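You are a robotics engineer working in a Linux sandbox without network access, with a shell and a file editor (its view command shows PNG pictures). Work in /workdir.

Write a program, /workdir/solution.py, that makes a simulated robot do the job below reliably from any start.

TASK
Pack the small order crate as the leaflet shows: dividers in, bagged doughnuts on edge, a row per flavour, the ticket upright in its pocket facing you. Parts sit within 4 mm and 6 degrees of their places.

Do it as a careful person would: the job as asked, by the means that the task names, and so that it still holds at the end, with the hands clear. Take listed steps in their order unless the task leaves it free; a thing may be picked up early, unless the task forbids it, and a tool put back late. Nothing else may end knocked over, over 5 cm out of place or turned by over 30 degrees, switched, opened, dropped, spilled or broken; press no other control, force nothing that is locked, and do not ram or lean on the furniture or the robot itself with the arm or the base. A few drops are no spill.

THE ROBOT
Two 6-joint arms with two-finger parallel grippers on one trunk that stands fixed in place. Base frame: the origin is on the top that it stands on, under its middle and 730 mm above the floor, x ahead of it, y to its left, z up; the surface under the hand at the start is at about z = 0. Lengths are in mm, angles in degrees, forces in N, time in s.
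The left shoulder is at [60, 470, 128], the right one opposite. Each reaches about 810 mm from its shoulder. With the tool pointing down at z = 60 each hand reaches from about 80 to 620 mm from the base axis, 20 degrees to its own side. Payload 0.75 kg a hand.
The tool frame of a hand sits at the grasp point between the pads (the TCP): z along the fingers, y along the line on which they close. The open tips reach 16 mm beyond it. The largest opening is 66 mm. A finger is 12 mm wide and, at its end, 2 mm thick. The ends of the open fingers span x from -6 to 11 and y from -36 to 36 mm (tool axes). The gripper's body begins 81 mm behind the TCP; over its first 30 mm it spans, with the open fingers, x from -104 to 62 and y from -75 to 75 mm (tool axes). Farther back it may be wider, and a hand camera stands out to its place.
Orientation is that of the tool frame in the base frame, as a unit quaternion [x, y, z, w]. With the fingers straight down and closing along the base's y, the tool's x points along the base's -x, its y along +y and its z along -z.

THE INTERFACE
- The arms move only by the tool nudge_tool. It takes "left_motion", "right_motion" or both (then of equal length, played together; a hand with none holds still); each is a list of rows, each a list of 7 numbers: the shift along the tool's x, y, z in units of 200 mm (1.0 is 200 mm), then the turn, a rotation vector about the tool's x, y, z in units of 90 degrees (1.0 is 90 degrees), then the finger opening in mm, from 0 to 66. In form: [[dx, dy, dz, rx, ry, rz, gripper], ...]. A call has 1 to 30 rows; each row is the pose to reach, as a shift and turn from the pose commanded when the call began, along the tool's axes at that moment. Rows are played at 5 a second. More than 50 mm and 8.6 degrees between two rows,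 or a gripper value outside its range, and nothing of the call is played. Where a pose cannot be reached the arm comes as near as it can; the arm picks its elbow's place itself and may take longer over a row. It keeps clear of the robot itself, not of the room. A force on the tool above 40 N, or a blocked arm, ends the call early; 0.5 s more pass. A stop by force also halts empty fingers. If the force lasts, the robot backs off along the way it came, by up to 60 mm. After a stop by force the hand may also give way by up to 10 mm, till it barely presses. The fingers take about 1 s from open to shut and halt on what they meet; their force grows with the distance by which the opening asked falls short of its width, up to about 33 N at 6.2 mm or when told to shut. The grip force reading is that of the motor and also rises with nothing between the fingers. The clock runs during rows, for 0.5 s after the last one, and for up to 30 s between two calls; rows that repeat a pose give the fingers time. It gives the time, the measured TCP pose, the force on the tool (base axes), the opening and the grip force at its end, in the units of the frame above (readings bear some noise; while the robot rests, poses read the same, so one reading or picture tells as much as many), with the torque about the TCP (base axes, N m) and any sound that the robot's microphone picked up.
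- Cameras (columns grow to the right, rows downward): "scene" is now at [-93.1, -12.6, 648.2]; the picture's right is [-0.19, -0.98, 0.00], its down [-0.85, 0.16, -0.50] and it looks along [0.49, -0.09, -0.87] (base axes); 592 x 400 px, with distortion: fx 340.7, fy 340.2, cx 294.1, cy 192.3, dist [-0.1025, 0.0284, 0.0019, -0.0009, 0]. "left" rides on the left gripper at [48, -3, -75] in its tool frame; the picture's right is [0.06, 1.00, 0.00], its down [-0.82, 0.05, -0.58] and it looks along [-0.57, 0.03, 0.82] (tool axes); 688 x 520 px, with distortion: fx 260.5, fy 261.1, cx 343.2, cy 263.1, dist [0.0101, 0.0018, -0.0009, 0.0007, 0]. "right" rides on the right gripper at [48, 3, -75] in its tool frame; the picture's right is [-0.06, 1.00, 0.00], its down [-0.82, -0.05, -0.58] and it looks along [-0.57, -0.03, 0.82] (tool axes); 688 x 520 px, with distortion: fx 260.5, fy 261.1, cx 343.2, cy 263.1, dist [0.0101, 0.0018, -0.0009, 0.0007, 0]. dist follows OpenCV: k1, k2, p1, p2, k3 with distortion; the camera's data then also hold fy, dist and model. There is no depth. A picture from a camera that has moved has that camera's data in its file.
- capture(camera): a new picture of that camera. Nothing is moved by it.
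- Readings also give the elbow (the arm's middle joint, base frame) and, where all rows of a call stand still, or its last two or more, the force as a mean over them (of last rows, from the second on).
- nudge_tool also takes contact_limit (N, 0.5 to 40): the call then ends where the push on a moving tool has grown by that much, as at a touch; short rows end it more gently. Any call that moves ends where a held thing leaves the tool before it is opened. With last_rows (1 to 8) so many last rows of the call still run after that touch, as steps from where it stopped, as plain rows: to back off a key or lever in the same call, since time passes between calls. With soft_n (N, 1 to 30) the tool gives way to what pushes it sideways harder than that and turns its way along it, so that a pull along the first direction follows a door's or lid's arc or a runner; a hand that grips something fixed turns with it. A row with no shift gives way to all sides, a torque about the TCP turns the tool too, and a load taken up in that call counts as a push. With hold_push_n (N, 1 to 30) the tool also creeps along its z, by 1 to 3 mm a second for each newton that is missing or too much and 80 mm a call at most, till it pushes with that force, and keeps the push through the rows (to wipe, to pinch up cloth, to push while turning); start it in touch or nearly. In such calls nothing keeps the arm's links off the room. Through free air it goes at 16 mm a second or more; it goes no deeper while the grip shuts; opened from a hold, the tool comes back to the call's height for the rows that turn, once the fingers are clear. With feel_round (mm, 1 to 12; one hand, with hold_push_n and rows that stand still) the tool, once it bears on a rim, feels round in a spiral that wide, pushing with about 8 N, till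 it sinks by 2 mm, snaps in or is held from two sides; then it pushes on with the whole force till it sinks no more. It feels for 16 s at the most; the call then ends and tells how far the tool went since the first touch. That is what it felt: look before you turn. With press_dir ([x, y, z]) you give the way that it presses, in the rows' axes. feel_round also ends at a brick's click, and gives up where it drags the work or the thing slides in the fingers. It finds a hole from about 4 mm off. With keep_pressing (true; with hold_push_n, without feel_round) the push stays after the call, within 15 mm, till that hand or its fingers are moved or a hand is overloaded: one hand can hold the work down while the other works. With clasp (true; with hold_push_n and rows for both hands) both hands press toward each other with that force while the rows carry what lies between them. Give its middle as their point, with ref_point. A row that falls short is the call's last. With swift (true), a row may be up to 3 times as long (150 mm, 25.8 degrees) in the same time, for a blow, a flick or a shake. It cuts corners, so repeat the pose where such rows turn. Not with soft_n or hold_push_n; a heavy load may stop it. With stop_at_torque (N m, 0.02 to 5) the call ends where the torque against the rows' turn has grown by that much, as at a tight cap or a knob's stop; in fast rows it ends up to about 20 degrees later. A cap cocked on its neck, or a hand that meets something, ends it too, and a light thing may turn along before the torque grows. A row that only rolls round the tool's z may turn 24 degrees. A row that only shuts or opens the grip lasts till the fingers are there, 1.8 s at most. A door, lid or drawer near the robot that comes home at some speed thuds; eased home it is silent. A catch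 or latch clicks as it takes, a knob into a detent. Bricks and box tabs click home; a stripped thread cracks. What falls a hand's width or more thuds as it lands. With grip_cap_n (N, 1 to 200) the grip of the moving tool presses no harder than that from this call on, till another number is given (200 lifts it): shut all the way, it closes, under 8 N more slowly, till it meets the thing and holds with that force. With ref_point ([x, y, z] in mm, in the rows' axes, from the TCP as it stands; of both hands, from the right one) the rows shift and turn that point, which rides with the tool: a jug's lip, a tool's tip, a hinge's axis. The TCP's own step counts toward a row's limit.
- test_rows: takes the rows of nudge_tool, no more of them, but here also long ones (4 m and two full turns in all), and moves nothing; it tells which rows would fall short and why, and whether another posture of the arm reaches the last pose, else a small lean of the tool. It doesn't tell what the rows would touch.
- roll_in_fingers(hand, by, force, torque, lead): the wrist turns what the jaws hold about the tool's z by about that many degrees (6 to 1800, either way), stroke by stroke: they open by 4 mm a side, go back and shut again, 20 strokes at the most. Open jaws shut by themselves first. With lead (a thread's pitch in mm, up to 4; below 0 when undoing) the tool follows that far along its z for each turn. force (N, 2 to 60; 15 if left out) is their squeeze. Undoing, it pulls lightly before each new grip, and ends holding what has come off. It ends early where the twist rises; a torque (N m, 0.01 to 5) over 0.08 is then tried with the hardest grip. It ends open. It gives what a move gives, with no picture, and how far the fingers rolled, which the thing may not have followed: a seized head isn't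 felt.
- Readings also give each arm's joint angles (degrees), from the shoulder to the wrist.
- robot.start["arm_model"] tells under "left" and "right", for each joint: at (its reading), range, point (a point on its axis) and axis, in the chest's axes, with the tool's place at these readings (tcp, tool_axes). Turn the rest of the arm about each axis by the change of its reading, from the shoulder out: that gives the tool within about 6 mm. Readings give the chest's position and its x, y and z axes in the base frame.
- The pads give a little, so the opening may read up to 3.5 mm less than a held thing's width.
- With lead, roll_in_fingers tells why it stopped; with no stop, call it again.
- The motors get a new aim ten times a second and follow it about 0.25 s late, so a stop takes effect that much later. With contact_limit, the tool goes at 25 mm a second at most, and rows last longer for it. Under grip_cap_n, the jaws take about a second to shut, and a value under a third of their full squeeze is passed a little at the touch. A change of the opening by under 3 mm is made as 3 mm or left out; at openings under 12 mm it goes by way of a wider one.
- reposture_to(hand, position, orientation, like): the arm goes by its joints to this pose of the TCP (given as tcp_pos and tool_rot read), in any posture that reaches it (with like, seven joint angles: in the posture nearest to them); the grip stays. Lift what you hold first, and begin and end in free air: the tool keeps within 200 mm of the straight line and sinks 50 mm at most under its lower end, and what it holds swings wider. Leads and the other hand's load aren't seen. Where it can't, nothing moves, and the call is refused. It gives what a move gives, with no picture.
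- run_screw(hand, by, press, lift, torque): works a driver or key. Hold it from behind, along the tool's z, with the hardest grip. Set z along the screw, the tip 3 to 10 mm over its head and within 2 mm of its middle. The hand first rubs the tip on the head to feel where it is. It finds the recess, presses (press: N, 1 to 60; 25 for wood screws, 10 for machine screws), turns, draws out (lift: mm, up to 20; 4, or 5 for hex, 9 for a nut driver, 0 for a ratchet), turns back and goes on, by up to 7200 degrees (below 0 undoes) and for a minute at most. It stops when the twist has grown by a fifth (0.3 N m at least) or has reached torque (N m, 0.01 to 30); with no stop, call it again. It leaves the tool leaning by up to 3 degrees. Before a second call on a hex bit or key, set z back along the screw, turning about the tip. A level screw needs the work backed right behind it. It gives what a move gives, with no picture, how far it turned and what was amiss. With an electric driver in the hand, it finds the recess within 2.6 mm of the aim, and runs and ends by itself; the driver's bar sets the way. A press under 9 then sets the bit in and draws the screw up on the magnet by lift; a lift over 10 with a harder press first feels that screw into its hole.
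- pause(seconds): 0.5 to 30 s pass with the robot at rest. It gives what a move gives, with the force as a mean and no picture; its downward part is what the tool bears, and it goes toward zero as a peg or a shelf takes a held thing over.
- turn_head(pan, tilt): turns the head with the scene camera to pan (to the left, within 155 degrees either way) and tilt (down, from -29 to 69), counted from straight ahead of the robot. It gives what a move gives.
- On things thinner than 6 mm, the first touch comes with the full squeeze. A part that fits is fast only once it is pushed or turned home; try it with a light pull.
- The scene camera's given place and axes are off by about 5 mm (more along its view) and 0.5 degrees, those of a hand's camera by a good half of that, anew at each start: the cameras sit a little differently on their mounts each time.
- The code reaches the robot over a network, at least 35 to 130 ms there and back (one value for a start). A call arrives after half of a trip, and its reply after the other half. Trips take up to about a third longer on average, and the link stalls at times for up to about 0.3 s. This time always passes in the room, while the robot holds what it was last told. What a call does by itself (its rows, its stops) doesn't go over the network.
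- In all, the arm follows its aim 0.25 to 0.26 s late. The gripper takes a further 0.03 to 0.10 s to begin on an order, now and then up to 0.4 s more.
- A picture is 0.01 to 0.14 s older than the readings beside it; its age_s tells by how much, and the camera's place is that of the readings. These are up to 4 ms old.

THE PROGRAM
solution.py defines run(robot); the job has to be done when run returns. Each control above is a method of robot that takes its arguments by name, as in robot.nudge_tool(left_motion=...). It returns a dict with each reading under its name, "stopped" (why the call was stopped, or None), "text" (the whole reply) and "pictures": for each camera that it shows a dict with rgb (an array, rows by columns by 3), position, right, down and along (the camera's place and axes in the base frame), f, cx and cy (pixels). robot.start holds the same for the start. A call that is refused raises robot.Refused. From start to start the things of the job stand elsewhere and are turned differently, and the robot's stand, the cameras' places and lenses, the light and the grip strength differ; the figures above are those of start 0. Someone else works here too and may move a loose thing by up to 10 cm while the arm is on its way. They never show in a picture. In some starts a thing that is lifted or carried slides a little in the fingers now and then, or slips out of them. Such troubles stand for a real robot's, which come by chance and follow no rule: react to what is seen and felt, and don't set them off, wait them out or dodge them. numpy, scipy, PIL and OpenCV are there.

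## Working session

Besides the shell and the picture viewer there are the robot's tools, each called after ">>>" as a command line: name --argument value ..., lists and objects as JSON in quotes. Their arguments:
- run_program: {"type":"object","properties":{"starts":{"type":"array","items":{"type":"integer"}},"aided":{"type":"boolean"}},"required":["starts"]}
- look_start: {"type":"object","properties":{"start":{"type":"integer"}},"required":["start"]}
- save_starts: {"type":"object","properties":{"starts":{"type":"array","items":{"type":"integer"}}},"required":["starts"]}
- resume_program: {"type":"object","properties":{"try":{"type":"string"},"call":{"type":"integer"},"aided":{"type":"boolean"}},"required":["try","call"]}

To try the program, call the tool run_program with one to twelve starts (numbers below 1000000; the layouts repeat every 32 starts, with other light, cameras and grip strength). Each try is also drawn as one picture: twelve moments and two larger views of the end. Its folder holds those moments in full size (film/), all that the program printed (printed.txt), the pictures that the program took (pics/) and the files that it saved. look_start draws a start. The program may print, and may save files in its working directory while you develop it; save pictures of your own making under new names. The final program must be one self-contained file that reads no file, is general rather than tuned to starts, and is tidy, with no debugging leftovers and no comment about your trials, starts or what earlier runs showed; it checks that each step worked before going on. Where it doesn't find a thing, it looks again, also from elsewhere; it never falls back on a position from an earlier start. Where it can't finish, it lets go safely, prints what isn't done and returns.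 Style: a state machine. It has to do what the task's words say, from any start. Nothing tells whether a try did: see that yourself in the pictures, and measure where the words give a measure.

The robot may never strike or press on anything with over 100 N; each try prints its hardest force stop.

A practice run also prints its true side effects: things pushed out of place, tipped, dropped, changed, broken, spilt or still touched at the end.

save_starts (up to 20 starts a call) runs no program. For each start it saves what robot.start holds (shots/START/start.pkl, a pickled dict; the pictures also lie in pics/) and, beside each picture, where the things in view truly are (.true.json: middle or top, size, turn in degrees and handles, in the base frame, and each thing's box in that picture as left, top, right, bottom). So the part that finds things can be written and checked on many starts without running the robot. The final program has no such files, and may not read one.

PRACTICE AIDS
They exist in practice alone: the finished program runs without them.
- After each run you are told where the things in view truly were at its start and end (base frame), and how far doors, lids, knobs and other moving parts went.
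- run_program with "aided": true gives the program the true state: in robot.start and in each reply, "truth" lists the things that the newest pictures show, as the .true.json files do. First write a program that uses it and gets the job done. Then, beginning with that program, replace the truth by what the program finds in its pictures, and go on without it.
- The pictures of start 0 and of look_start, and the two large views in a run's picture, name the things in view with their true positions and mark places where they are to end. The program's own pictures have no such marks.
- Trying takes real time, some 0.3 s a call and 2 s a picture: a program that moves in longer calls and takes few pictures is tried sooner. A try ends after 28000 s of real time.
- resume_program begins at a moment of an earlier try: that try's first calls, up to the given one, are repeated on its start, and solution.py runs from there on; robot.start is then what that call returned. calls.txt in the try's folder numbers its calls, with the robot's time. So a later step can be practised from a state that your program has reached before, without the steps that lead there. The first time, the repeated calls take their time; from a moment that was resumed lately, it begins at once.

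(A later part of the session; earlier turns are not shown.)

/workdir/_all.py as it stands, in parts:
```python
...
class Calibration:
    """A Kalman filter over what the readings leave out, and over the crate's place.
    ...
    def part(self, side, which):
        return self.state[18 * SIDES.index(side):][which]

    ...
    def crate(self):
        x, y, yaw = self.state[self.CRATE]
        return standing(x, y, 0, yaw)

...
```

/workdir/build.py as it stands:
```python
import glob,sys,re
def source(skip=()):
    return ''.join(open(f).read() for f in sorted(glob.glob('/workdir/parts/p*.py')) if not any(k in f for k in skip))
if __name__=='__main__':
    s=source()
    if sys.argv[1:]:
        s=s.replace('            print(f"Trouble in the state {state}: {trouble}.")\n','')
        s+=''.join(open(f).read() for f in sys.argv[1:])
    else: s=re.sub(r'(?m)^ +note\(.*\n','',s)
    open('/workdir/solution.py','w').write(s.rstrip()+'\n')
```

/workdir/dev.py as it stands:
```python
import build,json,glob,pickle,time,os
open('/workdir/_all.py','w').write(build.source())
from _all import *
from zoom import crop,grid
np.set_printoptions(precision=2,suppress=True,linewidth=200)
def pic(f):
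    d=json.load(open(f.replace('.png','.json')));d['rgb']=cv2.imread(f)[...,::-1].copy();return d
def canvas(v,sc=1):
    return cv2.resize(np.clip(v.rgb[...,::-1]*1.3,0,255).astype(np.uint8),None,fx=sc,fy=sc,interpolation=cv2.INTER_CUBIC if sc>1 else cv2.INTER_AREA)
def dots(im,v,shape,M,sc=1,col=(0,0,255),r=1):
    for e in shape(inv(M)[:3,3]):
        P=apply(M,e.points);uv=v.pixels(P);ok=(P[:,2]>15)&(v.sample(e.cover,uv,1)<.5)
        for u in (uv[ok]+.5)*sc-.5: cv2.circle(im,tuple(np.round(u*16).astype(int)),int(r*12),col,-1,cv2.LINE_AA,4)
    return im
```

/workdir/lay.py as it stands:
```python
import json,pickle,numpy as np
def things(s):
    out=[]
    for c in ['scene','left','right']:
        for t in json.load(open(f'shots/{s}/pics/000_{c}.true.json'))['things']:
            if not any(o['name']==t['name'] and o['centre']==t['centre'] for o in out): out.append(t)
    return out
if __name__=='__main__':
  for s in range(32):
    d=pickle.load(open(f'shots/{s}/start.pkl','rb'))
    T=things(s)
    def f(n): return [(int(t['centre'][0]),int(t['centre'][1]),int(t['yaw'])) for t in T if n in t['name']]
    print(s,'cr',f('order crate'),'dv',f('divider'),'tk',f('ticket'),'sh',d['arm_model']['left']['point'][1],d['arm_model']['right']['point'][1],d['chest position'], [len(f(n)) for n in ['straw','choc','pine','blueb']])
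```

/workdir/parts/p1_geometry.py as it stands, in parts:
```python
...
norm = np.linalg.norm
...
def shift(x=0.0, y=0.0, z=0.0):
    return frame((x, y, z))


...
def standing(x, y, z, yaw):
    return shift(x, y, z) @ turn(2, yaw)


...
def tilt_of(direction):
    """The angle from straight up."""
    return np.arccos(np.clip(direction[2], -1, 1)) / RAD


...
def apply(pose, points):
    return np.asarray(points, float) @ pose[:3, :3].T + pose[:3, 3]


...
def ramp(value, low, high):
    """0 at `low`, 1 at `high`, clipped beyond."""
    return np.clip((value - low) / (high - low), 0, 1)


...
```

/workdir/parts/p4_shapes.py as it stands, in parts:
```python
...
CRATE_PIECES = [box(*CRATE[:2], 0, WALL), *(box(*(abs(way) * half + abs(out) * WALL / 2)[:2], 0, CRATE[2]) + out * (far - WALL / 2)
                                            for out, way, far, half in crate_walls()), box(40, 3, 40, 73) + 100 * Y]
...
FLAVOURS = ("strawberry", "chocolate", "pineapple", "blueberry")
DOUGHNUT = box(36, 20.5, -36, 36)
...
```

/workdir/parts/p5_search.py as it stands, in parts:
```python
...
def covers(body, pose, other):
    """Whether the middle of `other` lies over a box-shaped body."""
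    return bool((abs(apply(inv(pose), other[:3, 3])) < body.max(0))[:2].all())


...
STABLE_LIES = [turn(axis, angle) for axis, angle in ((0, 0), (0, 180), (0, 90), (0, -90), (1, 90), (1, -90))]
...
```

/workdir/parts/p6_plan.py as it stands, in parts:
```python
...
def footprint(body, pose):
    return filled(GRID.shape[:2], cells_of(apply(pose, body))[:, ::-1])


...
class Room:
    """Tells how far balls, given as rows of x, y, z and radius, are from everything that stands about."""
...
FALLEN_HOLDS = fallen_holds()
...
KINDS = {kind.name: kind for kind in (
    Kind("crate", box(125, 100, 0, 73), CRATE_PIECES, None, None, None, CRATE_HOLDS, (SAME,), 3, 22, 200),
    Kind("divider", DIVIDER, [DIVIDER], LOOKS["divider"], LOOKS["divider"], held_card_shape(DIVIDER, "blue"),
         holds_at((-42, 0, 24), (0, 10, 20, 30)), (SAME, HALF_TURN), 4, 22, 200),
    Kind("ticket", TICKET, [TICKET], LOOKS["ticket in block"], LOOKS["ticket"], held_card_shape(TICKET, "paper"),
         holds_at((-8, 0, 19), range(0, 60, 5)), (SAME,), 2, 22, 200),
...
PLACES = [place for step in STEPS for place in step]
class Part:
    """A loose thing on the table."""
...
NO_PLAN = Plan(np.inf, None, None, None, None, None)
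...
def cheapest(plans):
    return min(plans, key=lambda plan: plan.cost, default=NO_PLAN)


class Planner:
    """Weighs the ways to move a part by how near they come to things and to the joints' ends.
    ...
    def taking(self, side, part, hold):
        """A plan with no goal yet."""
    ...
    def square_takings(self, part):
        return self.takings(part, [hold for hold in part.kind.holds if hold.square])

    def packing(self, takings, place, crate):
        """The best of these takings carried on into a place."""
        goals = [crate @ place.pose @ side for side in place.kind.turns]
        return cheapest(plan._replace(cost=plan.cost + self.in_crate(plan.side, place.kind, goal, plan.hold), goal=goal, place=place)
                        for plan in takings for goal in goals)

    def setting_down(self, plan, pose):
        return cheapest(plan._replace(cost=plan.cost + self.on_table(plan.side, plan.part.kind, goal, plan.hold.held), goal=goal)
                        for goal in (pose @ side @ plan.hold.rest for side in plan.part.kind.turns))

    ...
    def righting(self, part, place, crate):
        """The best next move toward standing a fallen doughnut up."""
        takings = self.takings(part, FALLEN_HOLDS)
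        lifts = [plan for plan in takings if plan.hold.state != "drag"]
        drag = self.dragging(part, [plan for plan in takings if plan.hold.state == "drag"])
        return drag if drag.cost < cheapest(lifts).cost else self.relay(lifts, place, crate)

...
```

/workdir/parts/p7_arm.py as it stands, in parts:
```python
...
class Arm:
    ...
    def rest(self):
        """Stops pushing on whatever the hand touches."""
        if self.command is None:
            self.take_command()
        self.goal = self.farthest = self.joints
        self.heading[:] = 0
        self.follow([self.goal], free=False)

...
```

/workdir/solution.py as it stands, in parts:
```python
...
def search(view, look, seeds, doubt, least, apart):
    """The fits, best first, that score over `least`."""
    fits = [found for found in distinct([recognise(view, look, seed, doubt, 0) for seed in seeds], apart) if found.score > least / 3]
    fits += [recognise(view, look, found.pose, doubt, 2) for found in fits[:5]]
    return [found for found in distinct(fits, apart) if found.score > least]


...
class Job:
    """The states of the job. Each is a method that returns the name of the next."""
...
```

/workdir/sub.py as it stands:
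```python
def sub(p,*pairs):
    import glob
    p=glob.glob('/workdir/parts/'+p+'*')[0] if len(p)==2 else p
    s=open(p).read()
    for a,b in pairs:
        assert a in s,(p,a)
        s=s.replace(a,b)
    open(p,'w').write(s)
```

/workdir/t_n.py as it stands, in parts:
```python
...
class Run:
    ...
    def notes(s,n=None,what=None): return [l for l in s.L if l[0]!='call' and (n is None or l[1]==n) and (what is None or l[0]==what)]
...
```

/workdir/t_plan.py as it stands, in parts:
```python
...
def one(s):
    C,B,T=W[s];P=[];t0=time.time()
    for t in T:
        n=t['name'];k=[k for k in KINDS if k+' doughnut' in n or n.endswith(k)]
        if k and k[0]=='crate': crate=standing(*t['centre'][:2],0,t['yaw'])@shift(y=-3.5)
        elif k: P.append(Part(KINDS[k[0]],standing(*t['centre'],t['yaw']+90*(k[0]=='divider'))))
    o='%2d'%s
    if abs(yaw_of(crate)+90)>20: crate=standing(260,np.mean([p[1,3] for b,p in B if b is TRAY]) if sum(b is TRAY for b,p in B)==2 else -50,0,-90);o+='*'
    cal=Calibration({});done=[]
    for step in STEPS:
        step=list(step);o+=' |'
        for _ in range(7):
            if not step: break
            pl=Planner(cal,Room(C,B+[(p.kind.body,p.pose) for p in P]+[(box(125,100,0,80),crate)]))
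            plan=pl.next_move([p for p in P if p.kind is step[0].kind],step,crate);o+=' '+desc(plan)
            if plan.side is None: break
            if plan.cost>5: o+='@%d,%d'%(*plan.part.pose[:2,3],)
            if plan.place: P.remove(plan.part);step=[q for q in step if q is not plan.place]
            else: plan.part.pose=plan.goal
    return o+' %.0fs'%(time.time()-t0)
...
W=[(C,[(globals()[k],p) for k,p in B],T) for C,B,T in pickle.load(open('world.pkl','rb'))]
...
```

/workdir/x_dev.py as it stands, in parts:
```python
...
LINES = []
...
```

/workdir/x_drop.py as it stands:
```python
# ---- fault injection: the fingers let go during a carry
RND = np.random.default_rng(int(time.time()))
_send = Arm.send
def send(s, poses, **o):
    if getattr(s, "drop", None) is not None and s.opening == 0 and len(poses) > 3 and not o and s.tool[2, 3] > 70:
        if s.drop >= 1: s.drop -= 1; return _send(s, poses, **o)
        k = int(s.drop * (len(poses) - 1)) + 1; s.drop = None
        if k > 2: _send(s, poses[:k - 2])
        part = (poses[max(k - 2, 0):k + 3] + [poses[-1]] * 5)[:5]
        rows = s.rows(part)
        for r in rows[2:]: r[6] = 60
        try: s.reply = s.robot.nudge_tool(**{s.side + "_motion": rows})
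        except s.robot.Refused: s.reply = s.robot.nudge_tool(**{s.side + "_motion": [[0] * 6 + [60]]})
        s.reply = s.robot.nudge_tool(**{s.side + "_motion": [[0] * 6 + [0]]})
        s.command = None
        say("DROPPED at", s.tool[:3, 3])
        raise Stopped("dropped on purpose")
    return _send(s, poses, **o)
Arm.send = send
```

```bash
cd /workdir && export OMP_NUM_THREADS=1 OPENBLAS_NUM_THREADS=1 && sed -i 's/\[(box(125,100,0,80),crate)\]))/[(q,crate) for q in CRATE_PIECES]),[])/' t_plan.py && cat > t_right.py <<'E'
from t_plan import *
def trial(seed):
    rnd=np.random.default_rng(seed);s=seed%32
    C,B,T=W[s];P=[]
    for t in T:
        n=t['name'];k=[k for k in KINDS if k+' doughnut' in n or n.endswith(k)]
        if k and k[0]=='crate': crate=standing(*t['centre'][:2],0,t['yaw'])@shift(y=-3.5)
        elif k and k[0] in FLAVOURS: P.append(Part(KINDS[k[0]],standing(*t['centre'],t['yaw'])))
    D=[p for p in P if p.kind.name!='blueberry'];part=D[rnd.integers(len(D))];P.remove(part)
    P=[p for p in P if p.kind.name=='blueberry' or rnd.random()<.6]
    bodies=B+[(q,p.pose) for p in P for q in p.kind.pieces]+[(q,crate) for q in CRATE_PIECES]
    room=Room(C,bodies);lie=STABLE_LIES[rnd.choice([1,2,3,2,3,4,5])]
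    for _ in range(300):
        f=rnd.random()**2;xy=part.pose[:2,3]*(1-f)+crate[:2,3]*f+rnd.normal(0,35,2)
        pose=standing(*xy,0,rnd.uniform(0,360))@lie
        h=room.heights[footprint(DOUGHNUT,pose)].max()
        if h<=20 and not covers(KINDS['crate'].body,crate,pose): break
    else: return '%d none'%seed
    pose[2,3]=-apply(lie,DOUGHNUT)[:,2].min()+h*.6
    part.pose=pose;t0=time.time();o='%3d %s up %s '%(seed,pose[:3,3].round(),pose[2,:3].round())
    for _ in range(3):
        plan=Planner(Calibration({}),room,[]).righting(part,next(q for q in PLACES if q.kind is part.kind),crate)
        if plan.side is None: o+=' NONE';break
        o+=' | %s %s %.1f rest%d steep %.0f -> %s'%(plan.side,plan.hold.state,plan.cost,plan.hold.rest[2,2].round(),tilt_of(-(part.pose@plan.hold.tool)[:3,2]),plan.goal[:2,3].round())
        part.pose=plan.goal
        if not part.fallen: break
    return o+' %.0fs'%(time.time()-t0)
if __name__=='__main__':
    with Pool(2) as p: print('\n'.join(p.map(trial,range(int(sys.argv[1]),int(sys.argv[2])))))
E
python t_plan.py 2>&1 | tail -33; python t_right.py 0 40
```

```text
 0* | r0 r0 | l0 l0 r0 | l10 l-12 r20 | r0 r-12 l30 | l25 1s
 1* | r0 r0 | l0 r10 l-12 | l0 l0 r0 | r0 l20 r-24 | l10 1s
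 2 | r0 r0 | l0 l0 l10 | r0 l-12 l20 | r0 r0 l30 | l35 1s
 3* | r0 r0 | r0 l10 l20 | r20 r30 l30 | r0 r0 r0 | l45 1s
 4* | r0 r0 | r0 r0 l10 | r0 r0 r0 | r0 r0 l0> r20 | l40 2s
 5* | r0 r0 | l0 l0 r-12 | r0 l0 l10 | r0 r0 l30 | l15 1s
 6 | r0 r0 | l0 r0 l10 | r0 r10 l-12 | r0 r10 l0> r0 | l40 3s
 7 | r0 r0 | l0 l0 r20 | r0 l20 l30 | r0 r0 l0> r-12 | l35 2s
 8 | r0 r0 | l0 r0 r10 | r0 l10 r-12 | r0 r0 l30 | l25 1s
 9* | r0 r0 | l0 r0 l0 | r10 r0 r30(3) | r0 r-24 l0> r30 | l30 3s
10* | r0 r0 | l0 l0 r10 | l0 l0 r20 | r0 l20 r10t> r0 | l10 1s
11 | r0 r0 | l0 r0 l10 | r0 l10 l20 | r0 r0 l30 | l30 1s
12 | r0 r0 | l0 l0 r10 | l0 r0 l30 | r0 r0 l20 | l15 1s
13 | r0 r0 | l0 r0 l-12 | r0 r0 l-24(10)@467,111 | r0 r0 l0> r10 | l40 3s
14* | r0 r0 | l0 l0 r10 | l0 l0 r20 | r0 r10 l20 | l10 1s
15 | r0 r0 | r0 l10 r10 | r0 l-12 l20 | r0 r10 l30 | l35 1s
16 | r0 r0 | l0 l0 r10 | l10 l10 r20 | r0 r10 l30 | l25 1s
17* | r0 r0 | l0 l0 l0 | l0 r0 l30 | r0 l20 r30 | l15 1s
18* | r0 r0 | r0 r0 r-12 | r0 r0 l0> r10 | r0 r-12 r30 | r35 2s
19 | r0 r0 | l0 r0 l10 | r0 r0 l-12 | r0 r10 l30 | l35 1s
20* | r0 r0 | l0 l0 r0 | r0 l10 l10 | r0 r10 l30 | l20(14)@174,348 1s
21* | r0 r0 | l0 l0 r-12 | l0 r-12 l30 | r0 r0 l20 | l10 1s
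22 | r0 r0 | l0 r0 l10 | r0 r0 l20 | r0 r0 l0> r0 | l30 3s
23* | r0 r0 | r0 r0 r0t> r0 | r0 r0 r20 | r0 r0 r30 | r40 4s
24* | r0 r0 | l0 l0 r-12 | l0 l0 r0 | r0 l20 r0 | l10 1s
25 | r0 r0 | l0 l0 r0 | r0 l10 l-12 | r0 r0 l30 | l30 1s
26 | r0 r0 | l0 r0 l10 | r10 l20 l20 | r0 r30 l0> r0 | l35(7)@211,354 3s
27* | r0 r0 | l0 l0 r0 | l10 l-12 r-12 | r0 r0 r30 | l20 1s
28 | r0 r0 | r0 r0 r-12 | r0 l0> r0 l0> r0 | r0 r0 r30t> r0 | r30 4s
29 | r0 r0 | l0 r0 l30 | r0 r0 l-12 | r0 r0 l30 | l35 1s
30 | r0 r0 | r0 l10 l10 | r0 l30 l30 | r0 r0 r30 | l40 1s
31* | r0 r0 | l0 l0 r0 | r0 l10 l-12 | r0 r0 r0 | l25 1s
  0 [ 123. -173.   27.] up [ 0. -1.  0.]  | right scoop 3.2 rest1 steep 20 -> [  40. -160.] 2s
  1 [362. 240.  32.] up [0. 1. 0.]  | left scoop 3.5 rest1 steep 20 -> [550. 500.] 1s
  2 [ 171. -257.   27.] up [0. 1. 0.]  | right scoop 3.2 rest1 steep 20 -> [ 100. -160.] 1s
  3 [ 424. -244.   42.] up [ 0.  0. -1.]  | right grasp 10.2 rest0 steep 45 -> [ 460. -610.] | right grasp 6.3 rest0 steep 0 -> [ 460. -610.] | right grasp 5.1 rest1 steep 45 -> [ 460. -610.] 3s
  4 [370. 201.  42.] up [1. 0. 0.]  | left grasp 6.6 rest0 steep 0 -> [ 70. 140.] | right grasp 2.9 rest1 steep 45 -> [ 520. -580.] 2s
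  5 [294. 361.  42.] up [-1.  0.  0.]  | left grasp 5.5 rest1 steep 45 -> [160.  20.] 1s
  6 [ 99. 112.  27.] up [0. 1. 0.]  | right scoop 3.2 rest1 steep 20 -> [  40. -160.] 2s
  7 [ 280. -295.   32.] up [ 0. -1.  0.]  | right scoop 3.2 rest1 steep 20 -> [  40. -160.] 1s
  8 [469. 137.  32.] up [ 0. -1.  0.]  | left scoop 3.7 rest1 steep 20 -> [ 100. -100.] 2s
  9 [93. 85. 42.] up [1. 0. 0.]  | left grasp 6.2 rest0 steep 0 -> [ 40. 170.] | left grasp 3.2 rest1 steep 45 -> [ 40. 170.] 2s
 10 [314. 104.  48.] up [1. 0. 0.]  | left grasp 6.1 rest0 steep 0 -> [550. 500.] | left grasp 6.1 rest0 steep 0 -> [550. 500.] | left grasp 6.1 rest0 steep 0 -> [550. 500.] 4s
 11 [476.  64.  42.] up [ 0.  0. -1.]  | left grasp 12.6 rest-1 steep 15 -> [550. 410.] | left grasp 10.1 rest0 steep 45 -> [550. 410.] | left grasp 6.0 rest0 steep 0 -> [550. 410.] 1s
 12 [ 194. -228.   32.] up [0. 1. 0.]  | right drag 6.6 rest1 steep 0 -> [ 184. -210.] | right scoop 3.2 rest1 steep 20 -> [ -20. -160.] 2s
 13 [ 471. -346.   48.] up [1. 0. 0.]  | right grasp 6.4 rest0 steep 0 -> [  40. -130.] | right grasp 3.3 rest1 steep 45 -> [  40. -130.] 3s
 14 [453. 150.  48.] up [-1.  0.  0.]  | left grasp 3.9 rest1 steep 45 -> [  70. -100.] 1s
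 15 [ 492. -121.   27.] up [ 0. -1.  0.]  | right drag 8.2 rest1 steep 0 -> [ 532. -121.] | right scoop 3.2 rest1 steep 20 -> [  40. -160.] 1s
 16 [420. 191.  32.] up [0. 1. 0.]  | left scoop 3.6 rest1 steep 20 -> [ 70. 140.] 1s
 17 [ 95. 150.  36.] up [-1.  0.  0.]  | left grasp 5.7 rest1 steep 45 -> [-20. 170.] 0s
 18 [ 294. -418.   32.] up [ 0. -1.  0.]  | right scoop 3.3 rest1 steep 20 -> [ 520. -640.] 1s
 19 [ 158. -141.   27.] up [ 0. -1.  0.]  | left scoop 3.5 rest1 steep 20 -> [460. 380.] 3s
 20 [ 160. -245.   27.] up [0. 1. 0.]  | right scoop 3.6 rest1 steep 20 -> [  10. -160.] 1s
 21 [ 207. -277.   42.] up [-1.  0.  0.]  | right grasp 6.7 rest0 steep 0 -> [ -20. -160.] | right grasp 3.6 rest1 steep 45 -> [ -20. -160.] 2s
 22 [303. 300.  27.] up [ 0. -1.  0.]  | left scoop 4.9 rest1 steep 20 -> [  70. -100.] 1s
 23 [ 368. -274.   27.] up [ 0. -1.  0.]  | right scoop 4.2 rest1 steep 20 -> [ 490. -730.] 2s
 24 [227. 444.  27.] up [ 0. -1.  0.]  | left scoop 3.6 rest1 steep 20 -> [ 10. 140.] 1s
 25 [446. 126.  32.] up [0. 1. 0.]  | left scoop 3.8 rest1 steep 20 -> [130.  50.] 1s
 26 [ 164. -158.   27.] up [0. 1. 0.]  | right scoop 3.2 rest1 steep 20 -> [  40. -160.] 2s
 27 [227.  75.  32.] up [ 0. -1.  0.]  | left scoop 3.5 rest1 steep 20 -> [-20. 170.] 1s
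 28 [ 224. -620.   42.] up [-1.  0.  0.]  | right grasp 3.5 rest1 steep 45 -> [  40. -160.] 1s
 29 [ 228. -289.   42.] up [ 0.  0. -1.]  | right grasp 11.5 rest0 steep 45 -> [  40. -190.] | right grasp 3.2 rest1 steep 45 -> [  40. -190.] 1s
 30 [148.  57.  32.] up [0. 1. 0.]  | left scoop 3.3 rest1 steep 20 -> [400. 320.] 2s
 31 [420.  79.  48.] up [1. 0. 0.]  | right grasp 4.1 rest1 steep 45 -> [  40. -160.] 1s
 32 [ 189. -130.   27.] up [0. 1. 0.]  | right scoop 3.2 rest1 steep 20 -> [  40. -160.] 2s
 33 [  60. -233.   27.] up [0. 1. 0.]  | right drag 7.8 rest1 steep 0 -> [ 112. -203.] | right scoop 3.7 rest1 steep 20 -> [ 520. -370.] 2s
 34 [263.  84.  48.] up [ 0.  0. -1.]  | left grasp 13.9 rest-1 steep 0 -> [ 10. 140.] | left grasp 9.2 rest0 steep 45 -> [ 10. 140.] | left grasp 6.3 rest0 steep 0 -> [ 10. 140.] 4s
 35 [129. 101.  27.] up [ 0. -1.  0.]  | left scoop 4.5 rest1 steep 20 -> [ 40. 140.] 1s
 36 [186.  41.  27.] up [0. 1. 0.]  | right scoop 3.5 rest1 steep 20 -> [ 520. -580.] 2s
 37 [ 34. 192.  27.] up [ 0. -1.  0.]  | left scoop 3.3 rest1 steep 20 -> [160.  20.] 3s
 38 [ 288. -290.   32.] up [0. 1. 0.]  | right scoop 3.2 rest1 steep 20 -> [  40. -160.] 1s
 39 [ 314. -373.   32.] up [0. 1. 0.]  | right scoop 3.2 rest1 steep 20 -> [  40. -160.] 1s
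```

```bash
cd /workdir && export OMP_NUM_THREADS=1 OPENBLAS_NUM_THREADS=1 && python - <<'E'
from sub import sub
sub('p6',('''            rank = np.where(space > 50, stretch + 3 * ramp(space, 90, 50), np.inf)
            for k, yaw in product(np.argsort(rank)[:4], (0, 45, 90, 135)):
                stop = Part(place.kind, standing(*spots[k, :2], 36, yaw))
                plan = self.setting_down(first, stop.pose) if rank[k] < np.inf else NO_PLAN
                if plan.cost < cheapest(plans).cost:
                    onward = self.packing([way for way in self.square_takings(stop) if way.side == second], place, crate)
                    plans.append(plan._replace(cost=plan.cost + onward.cost + ramp(space[k], 90, 50)))
        return cheapest(plans)
''','''            risk = ramp(space, 90, 50) + norm(spots - first.part.pose[:3, 3], axis=1) / (1000 if first.hold.state == "grasp" else 200)
            rank = np.where(space > 50, stretch + 3 * risk, np.inf)
            for k, yaw in product(np.argsort(rank)[:4], (0, 45, 90, 135)):
                plan = self.setting_down(first, standing(*spots[k, :2], 36, yaw)) if rank[k] < np.inf else NO_PLAN
                if plan.cost + risk[k] < cheapest(plans).cost:
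                    plans.append(plan._replace(cost=plan.cost + risk[k] + self.onward(second, Part(place.kind, plan.goal), place, crate).cost))
        return cheapest(plans)
'''),('''    def relay(self, takings''','''    def onward(self, side, stop, place, crate):
        """The best next move of an arm with a doughnut at a stop."""
        if stop.fallen:
            return cheapest(self.taking(side, stop, hold) for hold in FALLEN_HOLDS if hold.state == "grasp")
        return self.packing([way for way in self.square_takings(stop) if way.side == side], place, crate)

    def relay(self, takings'''))
E
python t_right.py 0 40 | cut -c1-200
```

```text
  0 [ 123. -173.   27.] up [ 0. -1.  0.]  | right scoop 3.7 rest1 steep 20 -> [  40. -160.] 3s
  1 [362. 240.  32.] up [0. 1. 0.]  | left scoop 4.7 rest1 steep 20 -> [370. 440.] 1s
  2 [ 171. -257.   27.] up [0. 1. 0.]  | right scoop 3.9 rest1 steep 20 -> [ 100. -160.] 1s
  3 [ 424. -244.   42.] up [ 0.  0. -1.]  | right grasp 13.2 rest0 steep 45 -> [ 580. -520.] | right grasp 3.0 rest1 steep 45 -> [ 580. -520.] 3s
  4 [370. 201.  42.] up [1. 0. 0.]  | left grasp 9.1 rest0 steep 0 -> [160. 200.] | left grasp 3.6 rest1 steep 45 -> [ 70. 140.] 3s
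  5 [294. 361.  42.] up [-1.  0.  0.]  | left grasp 5.8 rest1 steep 45 -> [550. 410.] 1s
  6 [ 99. 112.  27.] up [0. 1. 0.]  | left scoop 4.2 rest1 steep 20 -> [ 40. 230.] 1s
  7 [ 280. -295.   32.] up [ 0. -1.  0.]  | right scoop 4.5 rest1 steep 20 -> [  70. -160.] 1s
  8 [469. 137.  32.] up [ 0. -1.  0.]  | left scoop 5.8 rest1 steep 20 -> [130. -70.] 1s
  9 [93. 85. 42.] up [1. 0. 0.]  | left grasp 9.0 rest0 steep 0 -> [ 40. 170.] | left grasp 3.2 rest1 steep 45 -> [ 40. 170.] 5s
 10 [314. 104.  48.] up [1. 0. 0.]  | left grasp 9.4 rest0 steep 0 -> [550. 500.] | left grasp 3.0 rest1 steep 45 -> [550. 500.] 6s
 11 [476.  64.  42.] up [ 0.  0. -1.]  | left grasp 16.2 rest0 steep 45 -> [490. 380.] | left grasp 3.2 rest1 steep 45 -> [550. 410.] 4s
 12 [ 194. -228.   32.] up [0. 1. 0.]  | right drag 6.6 rest1 steep 0 -> [ 184. -210.] | right scoop 4.2 rest1 steep 20 -> [  10. -160.] 2s
 13 [ 471. -346.   48.] up [1. 0. 0.]  | right grasp 9.8 rest0 steep 0 -> [  40. -130.] | right grasp 3.3 rest1 steep 45 -> [  40. -130.] 5s
 14 [453. 150.  48.] up [-1.  0.  0.]  | left grasp 4.4 rest1 steep 45 -> [  70. -100.] 1s
 15 [ 492. -121.   27.] up [ 0. -1.  0.]  | right drag 8.2 rest1 steep 0 -> [ 532. -121.] | right scoop 4.8 rest1 steep 20 -> [ 580. -400.] 1s
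 16 [420. 191.  32.] up [0. 1. 0.]  | left scoop 5.1 rest1 steep 20 -> [160. 140.] 1s
 17 [ 95. 150.  36.] up [-1.  0.  0.]  | left grasp 5.8 rest1 steep 45 -> [-20. 170.] 0s
 18 [ 294. -418.   32.] up [ 0. -1.  0.]  | right scoop 4.8 rest1 steep 20 -> [ 550. -460.] 1s
 19 [ 158. -141.   27.] up [ 0. -1.  0.]  | right scoop 4.5 rest1 steep 20 -> [ 160. -100.] 1s
 20 [ 160. -245.   27.] up [0. 1. 0.]  | right scoop 4.1 rest1 steep 20 -> [  40. -220.] 1s
 21 [ 207. -277.   42.] up [-1.  0.  0.]  | right grasp 9.2 rest0 steep 0 -> [ -20. -160.] | right grasp 3.6 rest1 steep 45 -> [ -20. -160.] 3s
 22 [303. 300.  27.] up [ 0. -1.  0.]  | left scoop 5.9 rest1 steep 20 -> [ 40. 140.] 1s
 23 [ 368. -274.   27.] up [ 0. -1.  0.]  | right scoop 6.1 rest1 steep 20 -> [160.  20.] 1s
 24 [227. 444.  27.] up [ 0. -1.  0.]  | left scoop 5.2 rest1 steep 20 -> [520. 320.] 0s
 25 [446. 126.  32.] up [0. 1. 0.]  | left scoop 5.4 rest1 steep 20 -> [130.  50.] 1s
 26 [ 164. -158.   27.] up [0. 1. 0.]  | right scoop 3.9 rest1 steep 20 -> [  40. -160.] 3s
 27 [227.  75.  32.] up [ 0. -1.  0.]  | left scoop 4.9 rest1 steep 20 -> [-20. 170.] 0s
 28 [ 224. -620.   42.] up [-1.  0.  0.]  | right grasp 4.0 rest1 steep 45 -> [  40. -160.] 0s
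 29 [ 228. -289.   42.] up [ 0.  0. -1.]  | right grasp 14.6 rest0 steep 45 -> [  40. -190.] | right grasp 3.2 rest1 steep 45 -> [  40. -190.] 2s
 30 [148.  57.  32.] up [0. 1. 0.]  | left scoop 4.4 rest1 steep 20 -> [-20. 170.] 1s
 31 [420.  79.  48.] up [1. 0. 0.]  | right grasp 4.6 rest1 steep 45 -> [  70. -160.] 2s
 32 [ 189. -130.   27.] up [0. 1. 0.]  | right scoop 4.0 rest1 steep 20 -> [  40. -160.] 1s
 33 [  60. -233.   27.] up [0. 1. 0.]  | right drag 7.8 rest1 steep 0 -> [ 112. -203.] | right scoop 4.5 rest1 steep 20 -> [ -20. -190.] 2s
 34 [263.  84.  48.] up [ 0.  0. -1.]  | left grasp 23.1 rest-1 steep 0 -> [ 10. 140.] | left grasp 12.3 rest0 steep 45 -> [ 10. 200.] | left grasp 3.3 rest1 steep 45 -> [ 10. 200.] 7s
 35 [129. 101.  27.] up [ 0. -1.  0.]  | left scoop 5.1 rest1 steep 20 -> [ 40. 140.] 1s
 36 [186.  41.  27.] up [0. 1. 0.]  | left scoop 4.3 rest1 steep 20 -> [100. 140.] 1s
 37 [ 34. 192.  27.] up [ 0. -1.  0.]  | left scoop 4.3 rest1 steep 20 -> [160.  50.] 1s
 38 [ 288. -290.   32.] up [0. 1. 0.]  | right scoop 4.7 rest1 steep 20 -> [  40. -160.] 1s
 39 [ 314. -373.   32.] up [0. 1. 0.]  | right scoop 4.9 rest1 steep 20 -> [  70. -160.] 1s
```

```bash
cd /workdir && cat >> x_drop.py <<'E'
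_approach = Job.approach
def approach(job):
    job.drops = getattr(job, "drops", 0) + sum("DROPPED" in l for l in LINES) * 0
    n = sum("DROPPED" in l for l in LINES)
    for arm in job.arms.values(): arm.drop = None
    if job.plan.part.kind.name in FLAVOURS and job.plan.place and n < 4 and RND.random() < 0.4:
        job.arm.drop = RND.uniform(0.1, 0.95) + (RND.random() < 0.4)
    return _approach(job)
Job.approach = approach
E
cat > t_log.py <<'E'
import sys,glob,re
for run in sys.argv[1].split(','):
  for d in sorted(glob.glob('runs/%s*'%run)):
    L=open(d+'/notes.txt').read().split('\n');print('==',d)
    on=False
    for l in L:
        if re.search('DROPPED|TROUBLE',l): on=True
        if on and re.search(r'DROPPED|TROUBLE|examine|scoop|stroke|plan|map|reply|carried|Error|File',l) : print(l[:230])
        if on and re.search(r'check',l): on=False; print(l[:100])
E
python build.py x_dev.py x_drop.py && python -c "import ast;ast.parse(open('solution.py').read())"
```

```text
(no output)
```

>>> run_program --starts '[2,8,11]' --aided true

```text
start 2: the program ran to its end; ended at 1535 s after 679 calls; force stops 0; side effects: none; picture: runs/035_start2/film.png
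truly, at the start (base frame, mm): small order crate middle [332.0, -70.0, 37.0], turned -90.0 degrees; sealed strawberry doughnut middle [271.0, 135.0, 40.0], turned -90.0 degrees; sealed strawberry doughnut middle [449.0, 333.0, 36.0], turned -73.0 degrees; sealed strawberry doughnut middle [158.0, -27.0, 36.0], turned 91.0 degrees; sealed chocolate doughnut middle [217.0, 349.0, 36.0], turned -54.0 degrees; sealed chocolate doughnut middle [143.0, 179.0, 36.0], turned -136.0 degrees; sealed chocolate doughnut middle [195.0, -384.0, 36.0], turned -150.0 degrees; sealed pineapple doughnut middle [563.0, 194.0, 36.0], turned 13.0 degrees; sealed pineapple doughnut middle [139.0, -264.0, 36.0], turned 44.0 degrees; sealed pineapple doughnut middle [466.0, -257.0, 36.0], turned -78.0 degrees; crate divider middle [302.0, -476.0, 46.0], turned -91.0 degrees; crate divider middle [301.0, -516.0, 46.0], turned -91.0 degrees; order ticket middle [302.0, 357.0, 39.0], turned -79.0 degrees; sealed blueberry doughnut middle [328.0, 135.0, 40.0], turned -90.0 degrees; sealed blueberry doughnut middle [385.0, -359.0, 40.0], turned -90.0 degrees; ribbed steel tray middle [328.0, 177.0, 8.0], turned -90.0 degrees
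truly, at the end (base frame, mm): small order crate middle [332.0, -70.0, 37.0], turned -90.0 degrees; sealed strawberry doughnut middle [270.0, 15.0, 40.0], turned 90.0 degrees; sealed strawberry doughnut middle [383.0, 14.0, 40.0], turned 90.0 degrees; sealed strawberry doughnut middle [328.0, 14.0, 40.0], turned -90.0 degrees; sealed chocolate doughnut middle [326.0, -69.0, 40.0], turned -90.0 degrees; sealed chocolate doughnut middle [270.0, -70.0, 40.0], turned -90.0 degrees; sealed chocolate doughnut middle [385.0, -69.0, 40.0], turned 90.0 degrees; sealed pineapple doughnut middle [328.0, -153.0, 40.0], turned 90.0 degrees; sealed pineapple doughnut middle [385.0, -152.0, 40.0], turned 90.0 degrees; sealed pineapple doughnut middle [270.0, -153.0, 40.0], turned 89.0 degrees; crate divider middle [328.0, -111.0, 42.0], turned -90.0 degrees; crate divider middle [328.0, -28.0, 42.0], turned -90.0 degrees; order ticket middle [427.0, -69.0, 79.0], turned -90.0 degrees; sealed blueberry doughnut middle [385.0, -359.0, 40.0], turned -90.0 degrees; divider holder middle [302.0, -497.0, 13.0], turned -92.0 degrees; ticket holder middle [303.0, 357.0, 12.0], turned -79.0 degrees
[238] TROUBLE grasp: dropped on purpose
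[270] TROUBLE grasp: dropped on purpose
[361] TROUBLE grasp: dropped on purpose
[393] TROUBLE grasp: dropped on purpose
[426] TROUBLE scoop: the right arm was stopped (stopped: stopped in row 6 (right hand): the held thing left the to
[474] TROUBLE scoop: the left arm was stopped (stopped: stopped in row 2 (left hand): the held thing left the tool
[593] TROUBLE grasp: the pineapple is not where it was
The crate is packed.
1.0/0 1.0/0 2.6/0 1.3/0 2.8/0 1.7/0 2.8/0 1.3/0 1.7/1 0.9/0 1.3/0 1.0/0
cpu 266

start 8: the program ran to its end; ended at 1716 s after 770 calls; force stops 0; side effects: none; picture: runs/035_start8/film.png
truly, at the start (base frame, mm): small order crate middle [300.0, -71.0, 37.0], turned -85.0 degrees; sealed strawberry doughnut middle [453.0, -75.0, 36.0], turned 91.0 degrees; sealed strawberry doughnut middle [474.0, 364.0, 36.0], turned 104.0 degrees; sealed strawberry doughnut middle [78.0, -221.0, 36.0], turned 141.0 degrees; sealed chocolate doughnut middle [131.0, 74.0, 36.0], turned -54.0 degrees; sealed chocolate doughnut middle [275.0, 418.0, 36.0], turned 45.0 degrees; sealed chocolate doughnut middle [189.0, -374.0, 36.0], turned 149.0 degrees; sealed pineapple doughnut middle [486.0, 201.0, 36.0], turned -61.0 degrees; sealed pineapple doughnut middle [271.0, -275.0, 40.0], turned -90.0 degrees; sealed pineapple doughnut middle [328.0, -359.0, 40.0], turned -90.0 degrees; crate divider middle [372.0, -461.0, 46.0], turned -76.0 degrees; crate divider middle [382.0, -500.0, 46.0], turned -76.0 degrees; order ticket middle [262.0, 319.0, 39.0], turned -88.0 degrees; piston middle [448.0, 500.0, 62.0], turned -90.0 degrees; return spring middle [378.0, 500.0, 15.0], turned -90.0 degrees; plunger knob middle [316.0, 500.0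, 15.0], turned -90.0 degrees
truly, at the end (base frame, mm): small order crate middle [298.0, -69.0, 37.0], turned -84.0 degrees; sealed strawberry doughnut middle [343.0, 20.0, 40.0], turned 96.0 degrees; sealed strawberry doughnut middle [228.0, 9.0, 40.0], turned -84.0 degrees; sealed strawberry doughnut middle [285.0, 11.0, 40.0], turned 96.0 degrees; sealed chocolate doughnut middle [295.0, -67.0, 40.0], turned 95.0 degrees; sealed chocolate doughnut middle [351.0, -64.0, 40.0], turned 96.0 degrees; sealed chocolate doughnut middle [238.0, -74.0, 40.0], turned -84.0 degrees; sealed pineapple doughnut middle [244.0, -159.0, 40.0], turned -84.0 degrees; sealed pineapple doughnut middle [303.0, -152.0, 40.0], turned 95.0 degrees; sealed pineapple doughnut middle [360.0, -146.0, 40.0], turned 96.0 degrees; crate divider middle [298.0, -110.0, 42.0], turned -84.0 degrees; crate divider middle [290.0, -28.0, 42.0], turned -84.0 degrees; order ticket middle [392.0, -59.0, 79.0], turned -85.0 degrees; sealed blueberry doughnut middle [385.0, -359.0, 40.0], turned -90.0 degrees; divider holder middle [377.0, -480.0, 13.0], turned -76.0 degrees; ribbed steel tray middle [328.0, -317.0, 8.0], turned -90.0 degrees
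[87] TROUBLE grasp: the right arm was stopped (stopped: stopped in row 7 (right hand): the held thing left the to
[154] TROUBLE align: dropped on purpose
[378] TROUBLE insert: the right arm was stopped (stopped: stopped in row 1 (right hand): the held thing left the t
[483] TROUBLE grasp: the chocolate is not where it was
[633] TROUBLE grasp: dropped on purpose
[689] TROUBLE grasp: dropped on purpose
The crate is packed.
0.7/0 1.3/0 2.2/0 2.4/0 1.2/0 1.5/0 2.5/1 0.9/0 2.8/0 0.7/1 0.7/0 0.6/1
cpu 285

start 11: the program ran to its end; ended at 2471 s after 1121 calls; force stops 0; side effects: oc crate is still touched; picture: runs/035_start11/film.png
truly, at the start (base frame, mm): small order crate middle [335.0, -58.0, 37.0], turned -89.0 degrees; sealed strawberry doughnut middle [116.0, 13.0, 36.0], turned -58.0 degrees; sealed strawberry doughnut middle [478.0, 146.0, 36.0], turned 107.0 degrees; sealed strawberry doughnut middle [171.0, -245.0, 36.0], turned 8.0 degrees; sealed chocolate doughnut middle [201.0, 331.0, 36.0], turned -88.0 degrees; sealed chocolate doughnut middle [138.0, 146.0, 36.0], turned 56.0 degrees; sealed chocolate doughnut middle [336.0, -350.0, 40.0], turned -87.0 degrees; sealed pineapple doughnut middle [558.0, 263.0, 36.0], turned 168.0 degrees; sealed pineapple doughnut middle [331.0, -266.0, 40.0], turned -87.0 degrees; sealed pineapple doughnut middle [132.0, -87.0, 36.0], turned 174.0 degrees; crate divider middle [330.0, -467.0, 46.0], turned -61.0 degrees; crate divider middle [350.0, -502.0, 46.0], turned -61.0 degrees; order ticket middle [342.0, 320.0, 39.0], turned -89.0 degrees; sealed blueberry doughnut middle [328.0, 135.0, 40.0], turned -90.0 degrees; ribbed steel tray middle [328.0, 177.0, 8.0], turned -90.0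 degrees; sealed blueberry doughnut middle [450.0, -343.0, 40.0], turned -87.0 degrees
truly, at the end (base frame, mm): small order crate middle [454.0, -7.0, 37.0], turned -85.0 degrees; sealed strawberry doughnut middle [501.0, 79.0, 40.0], turned 95.0 degrees; sealed strawberry doughnut middle [444.0, 77.0, 40.0], turned -84.0 degrees; sealed strawberry doughnut middle [388.0, 73.0, 40.0], turned -84.0 degrees; sealed chocolate doughnut middle [201.0, 331.0, 36.0], turned -88.0 degrees; sealed chocolate doughnut middle [138.0, 146.0, 36.0], turned 56.0 degrees; sealed chocolate doughnut middle [519.0, 0.0, 46.0], turned 94.0 degrees; sealed pineapple doughnut middle [558.0, 263.0, 36.0], turned 168.0 degrees; sealed pineapple doughnut middle [331.0, -266.0, 40.0], turned -87.0 degrees; sealed pineapple doughnut middle [132.0, -87.0, 36.0], turned 174.0 degrees; crate divider middle [454.0, -49.0, 42.0], turned -85.0 degrees; crate divider middle [427.0, -11.0, 45.0], turned -175.0 degrees; order ticket middle [342.0, 322.0, 39.0], turned -88.0 degrees; leaflet middle [654.0, -5.0, 133.0], turned -90.0 degrees; sealed blueberry doughnut middle [331.0, 152.0, 40.0], turned -85.0 degrees; piston middle [448.0, 500.0, 62.0], turned -90.0 degrees
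[278] TROUBLE align: dropped on purpose
[306] TROUBLE grasp: the fingers landed on the strawberry
[420] TROUBLE grasp: the strawberry is not where it was
[569] TROUBLE grasp: the right arm was stopped (stopped: stopped in row 8 (right hand): the held thing left the to
[737] TROUBLE align: the chocolate has left the fingers
[781] TROUBLE grasp: the fingers missed the chocolate
[866] TROUBLE grasp: the fingers missed the chocolate
[946] TROUBLE grasp: the chocolate is not where it was
[1034] TROUBLE grasp: the fingers landed on the chocolate
[1121] TROUBLE grasp: the fingers landed on the chocolate
^^^^^^^^^^^^^^^^
SystemError: dev limit

49.4/90 0.8/0 3.1/1 1.9/1 1.8/0 126.0/14 69.2/14 13.7/14 184.8/2 216.9/2 257.8/2 383.7/3
cpu 474
```

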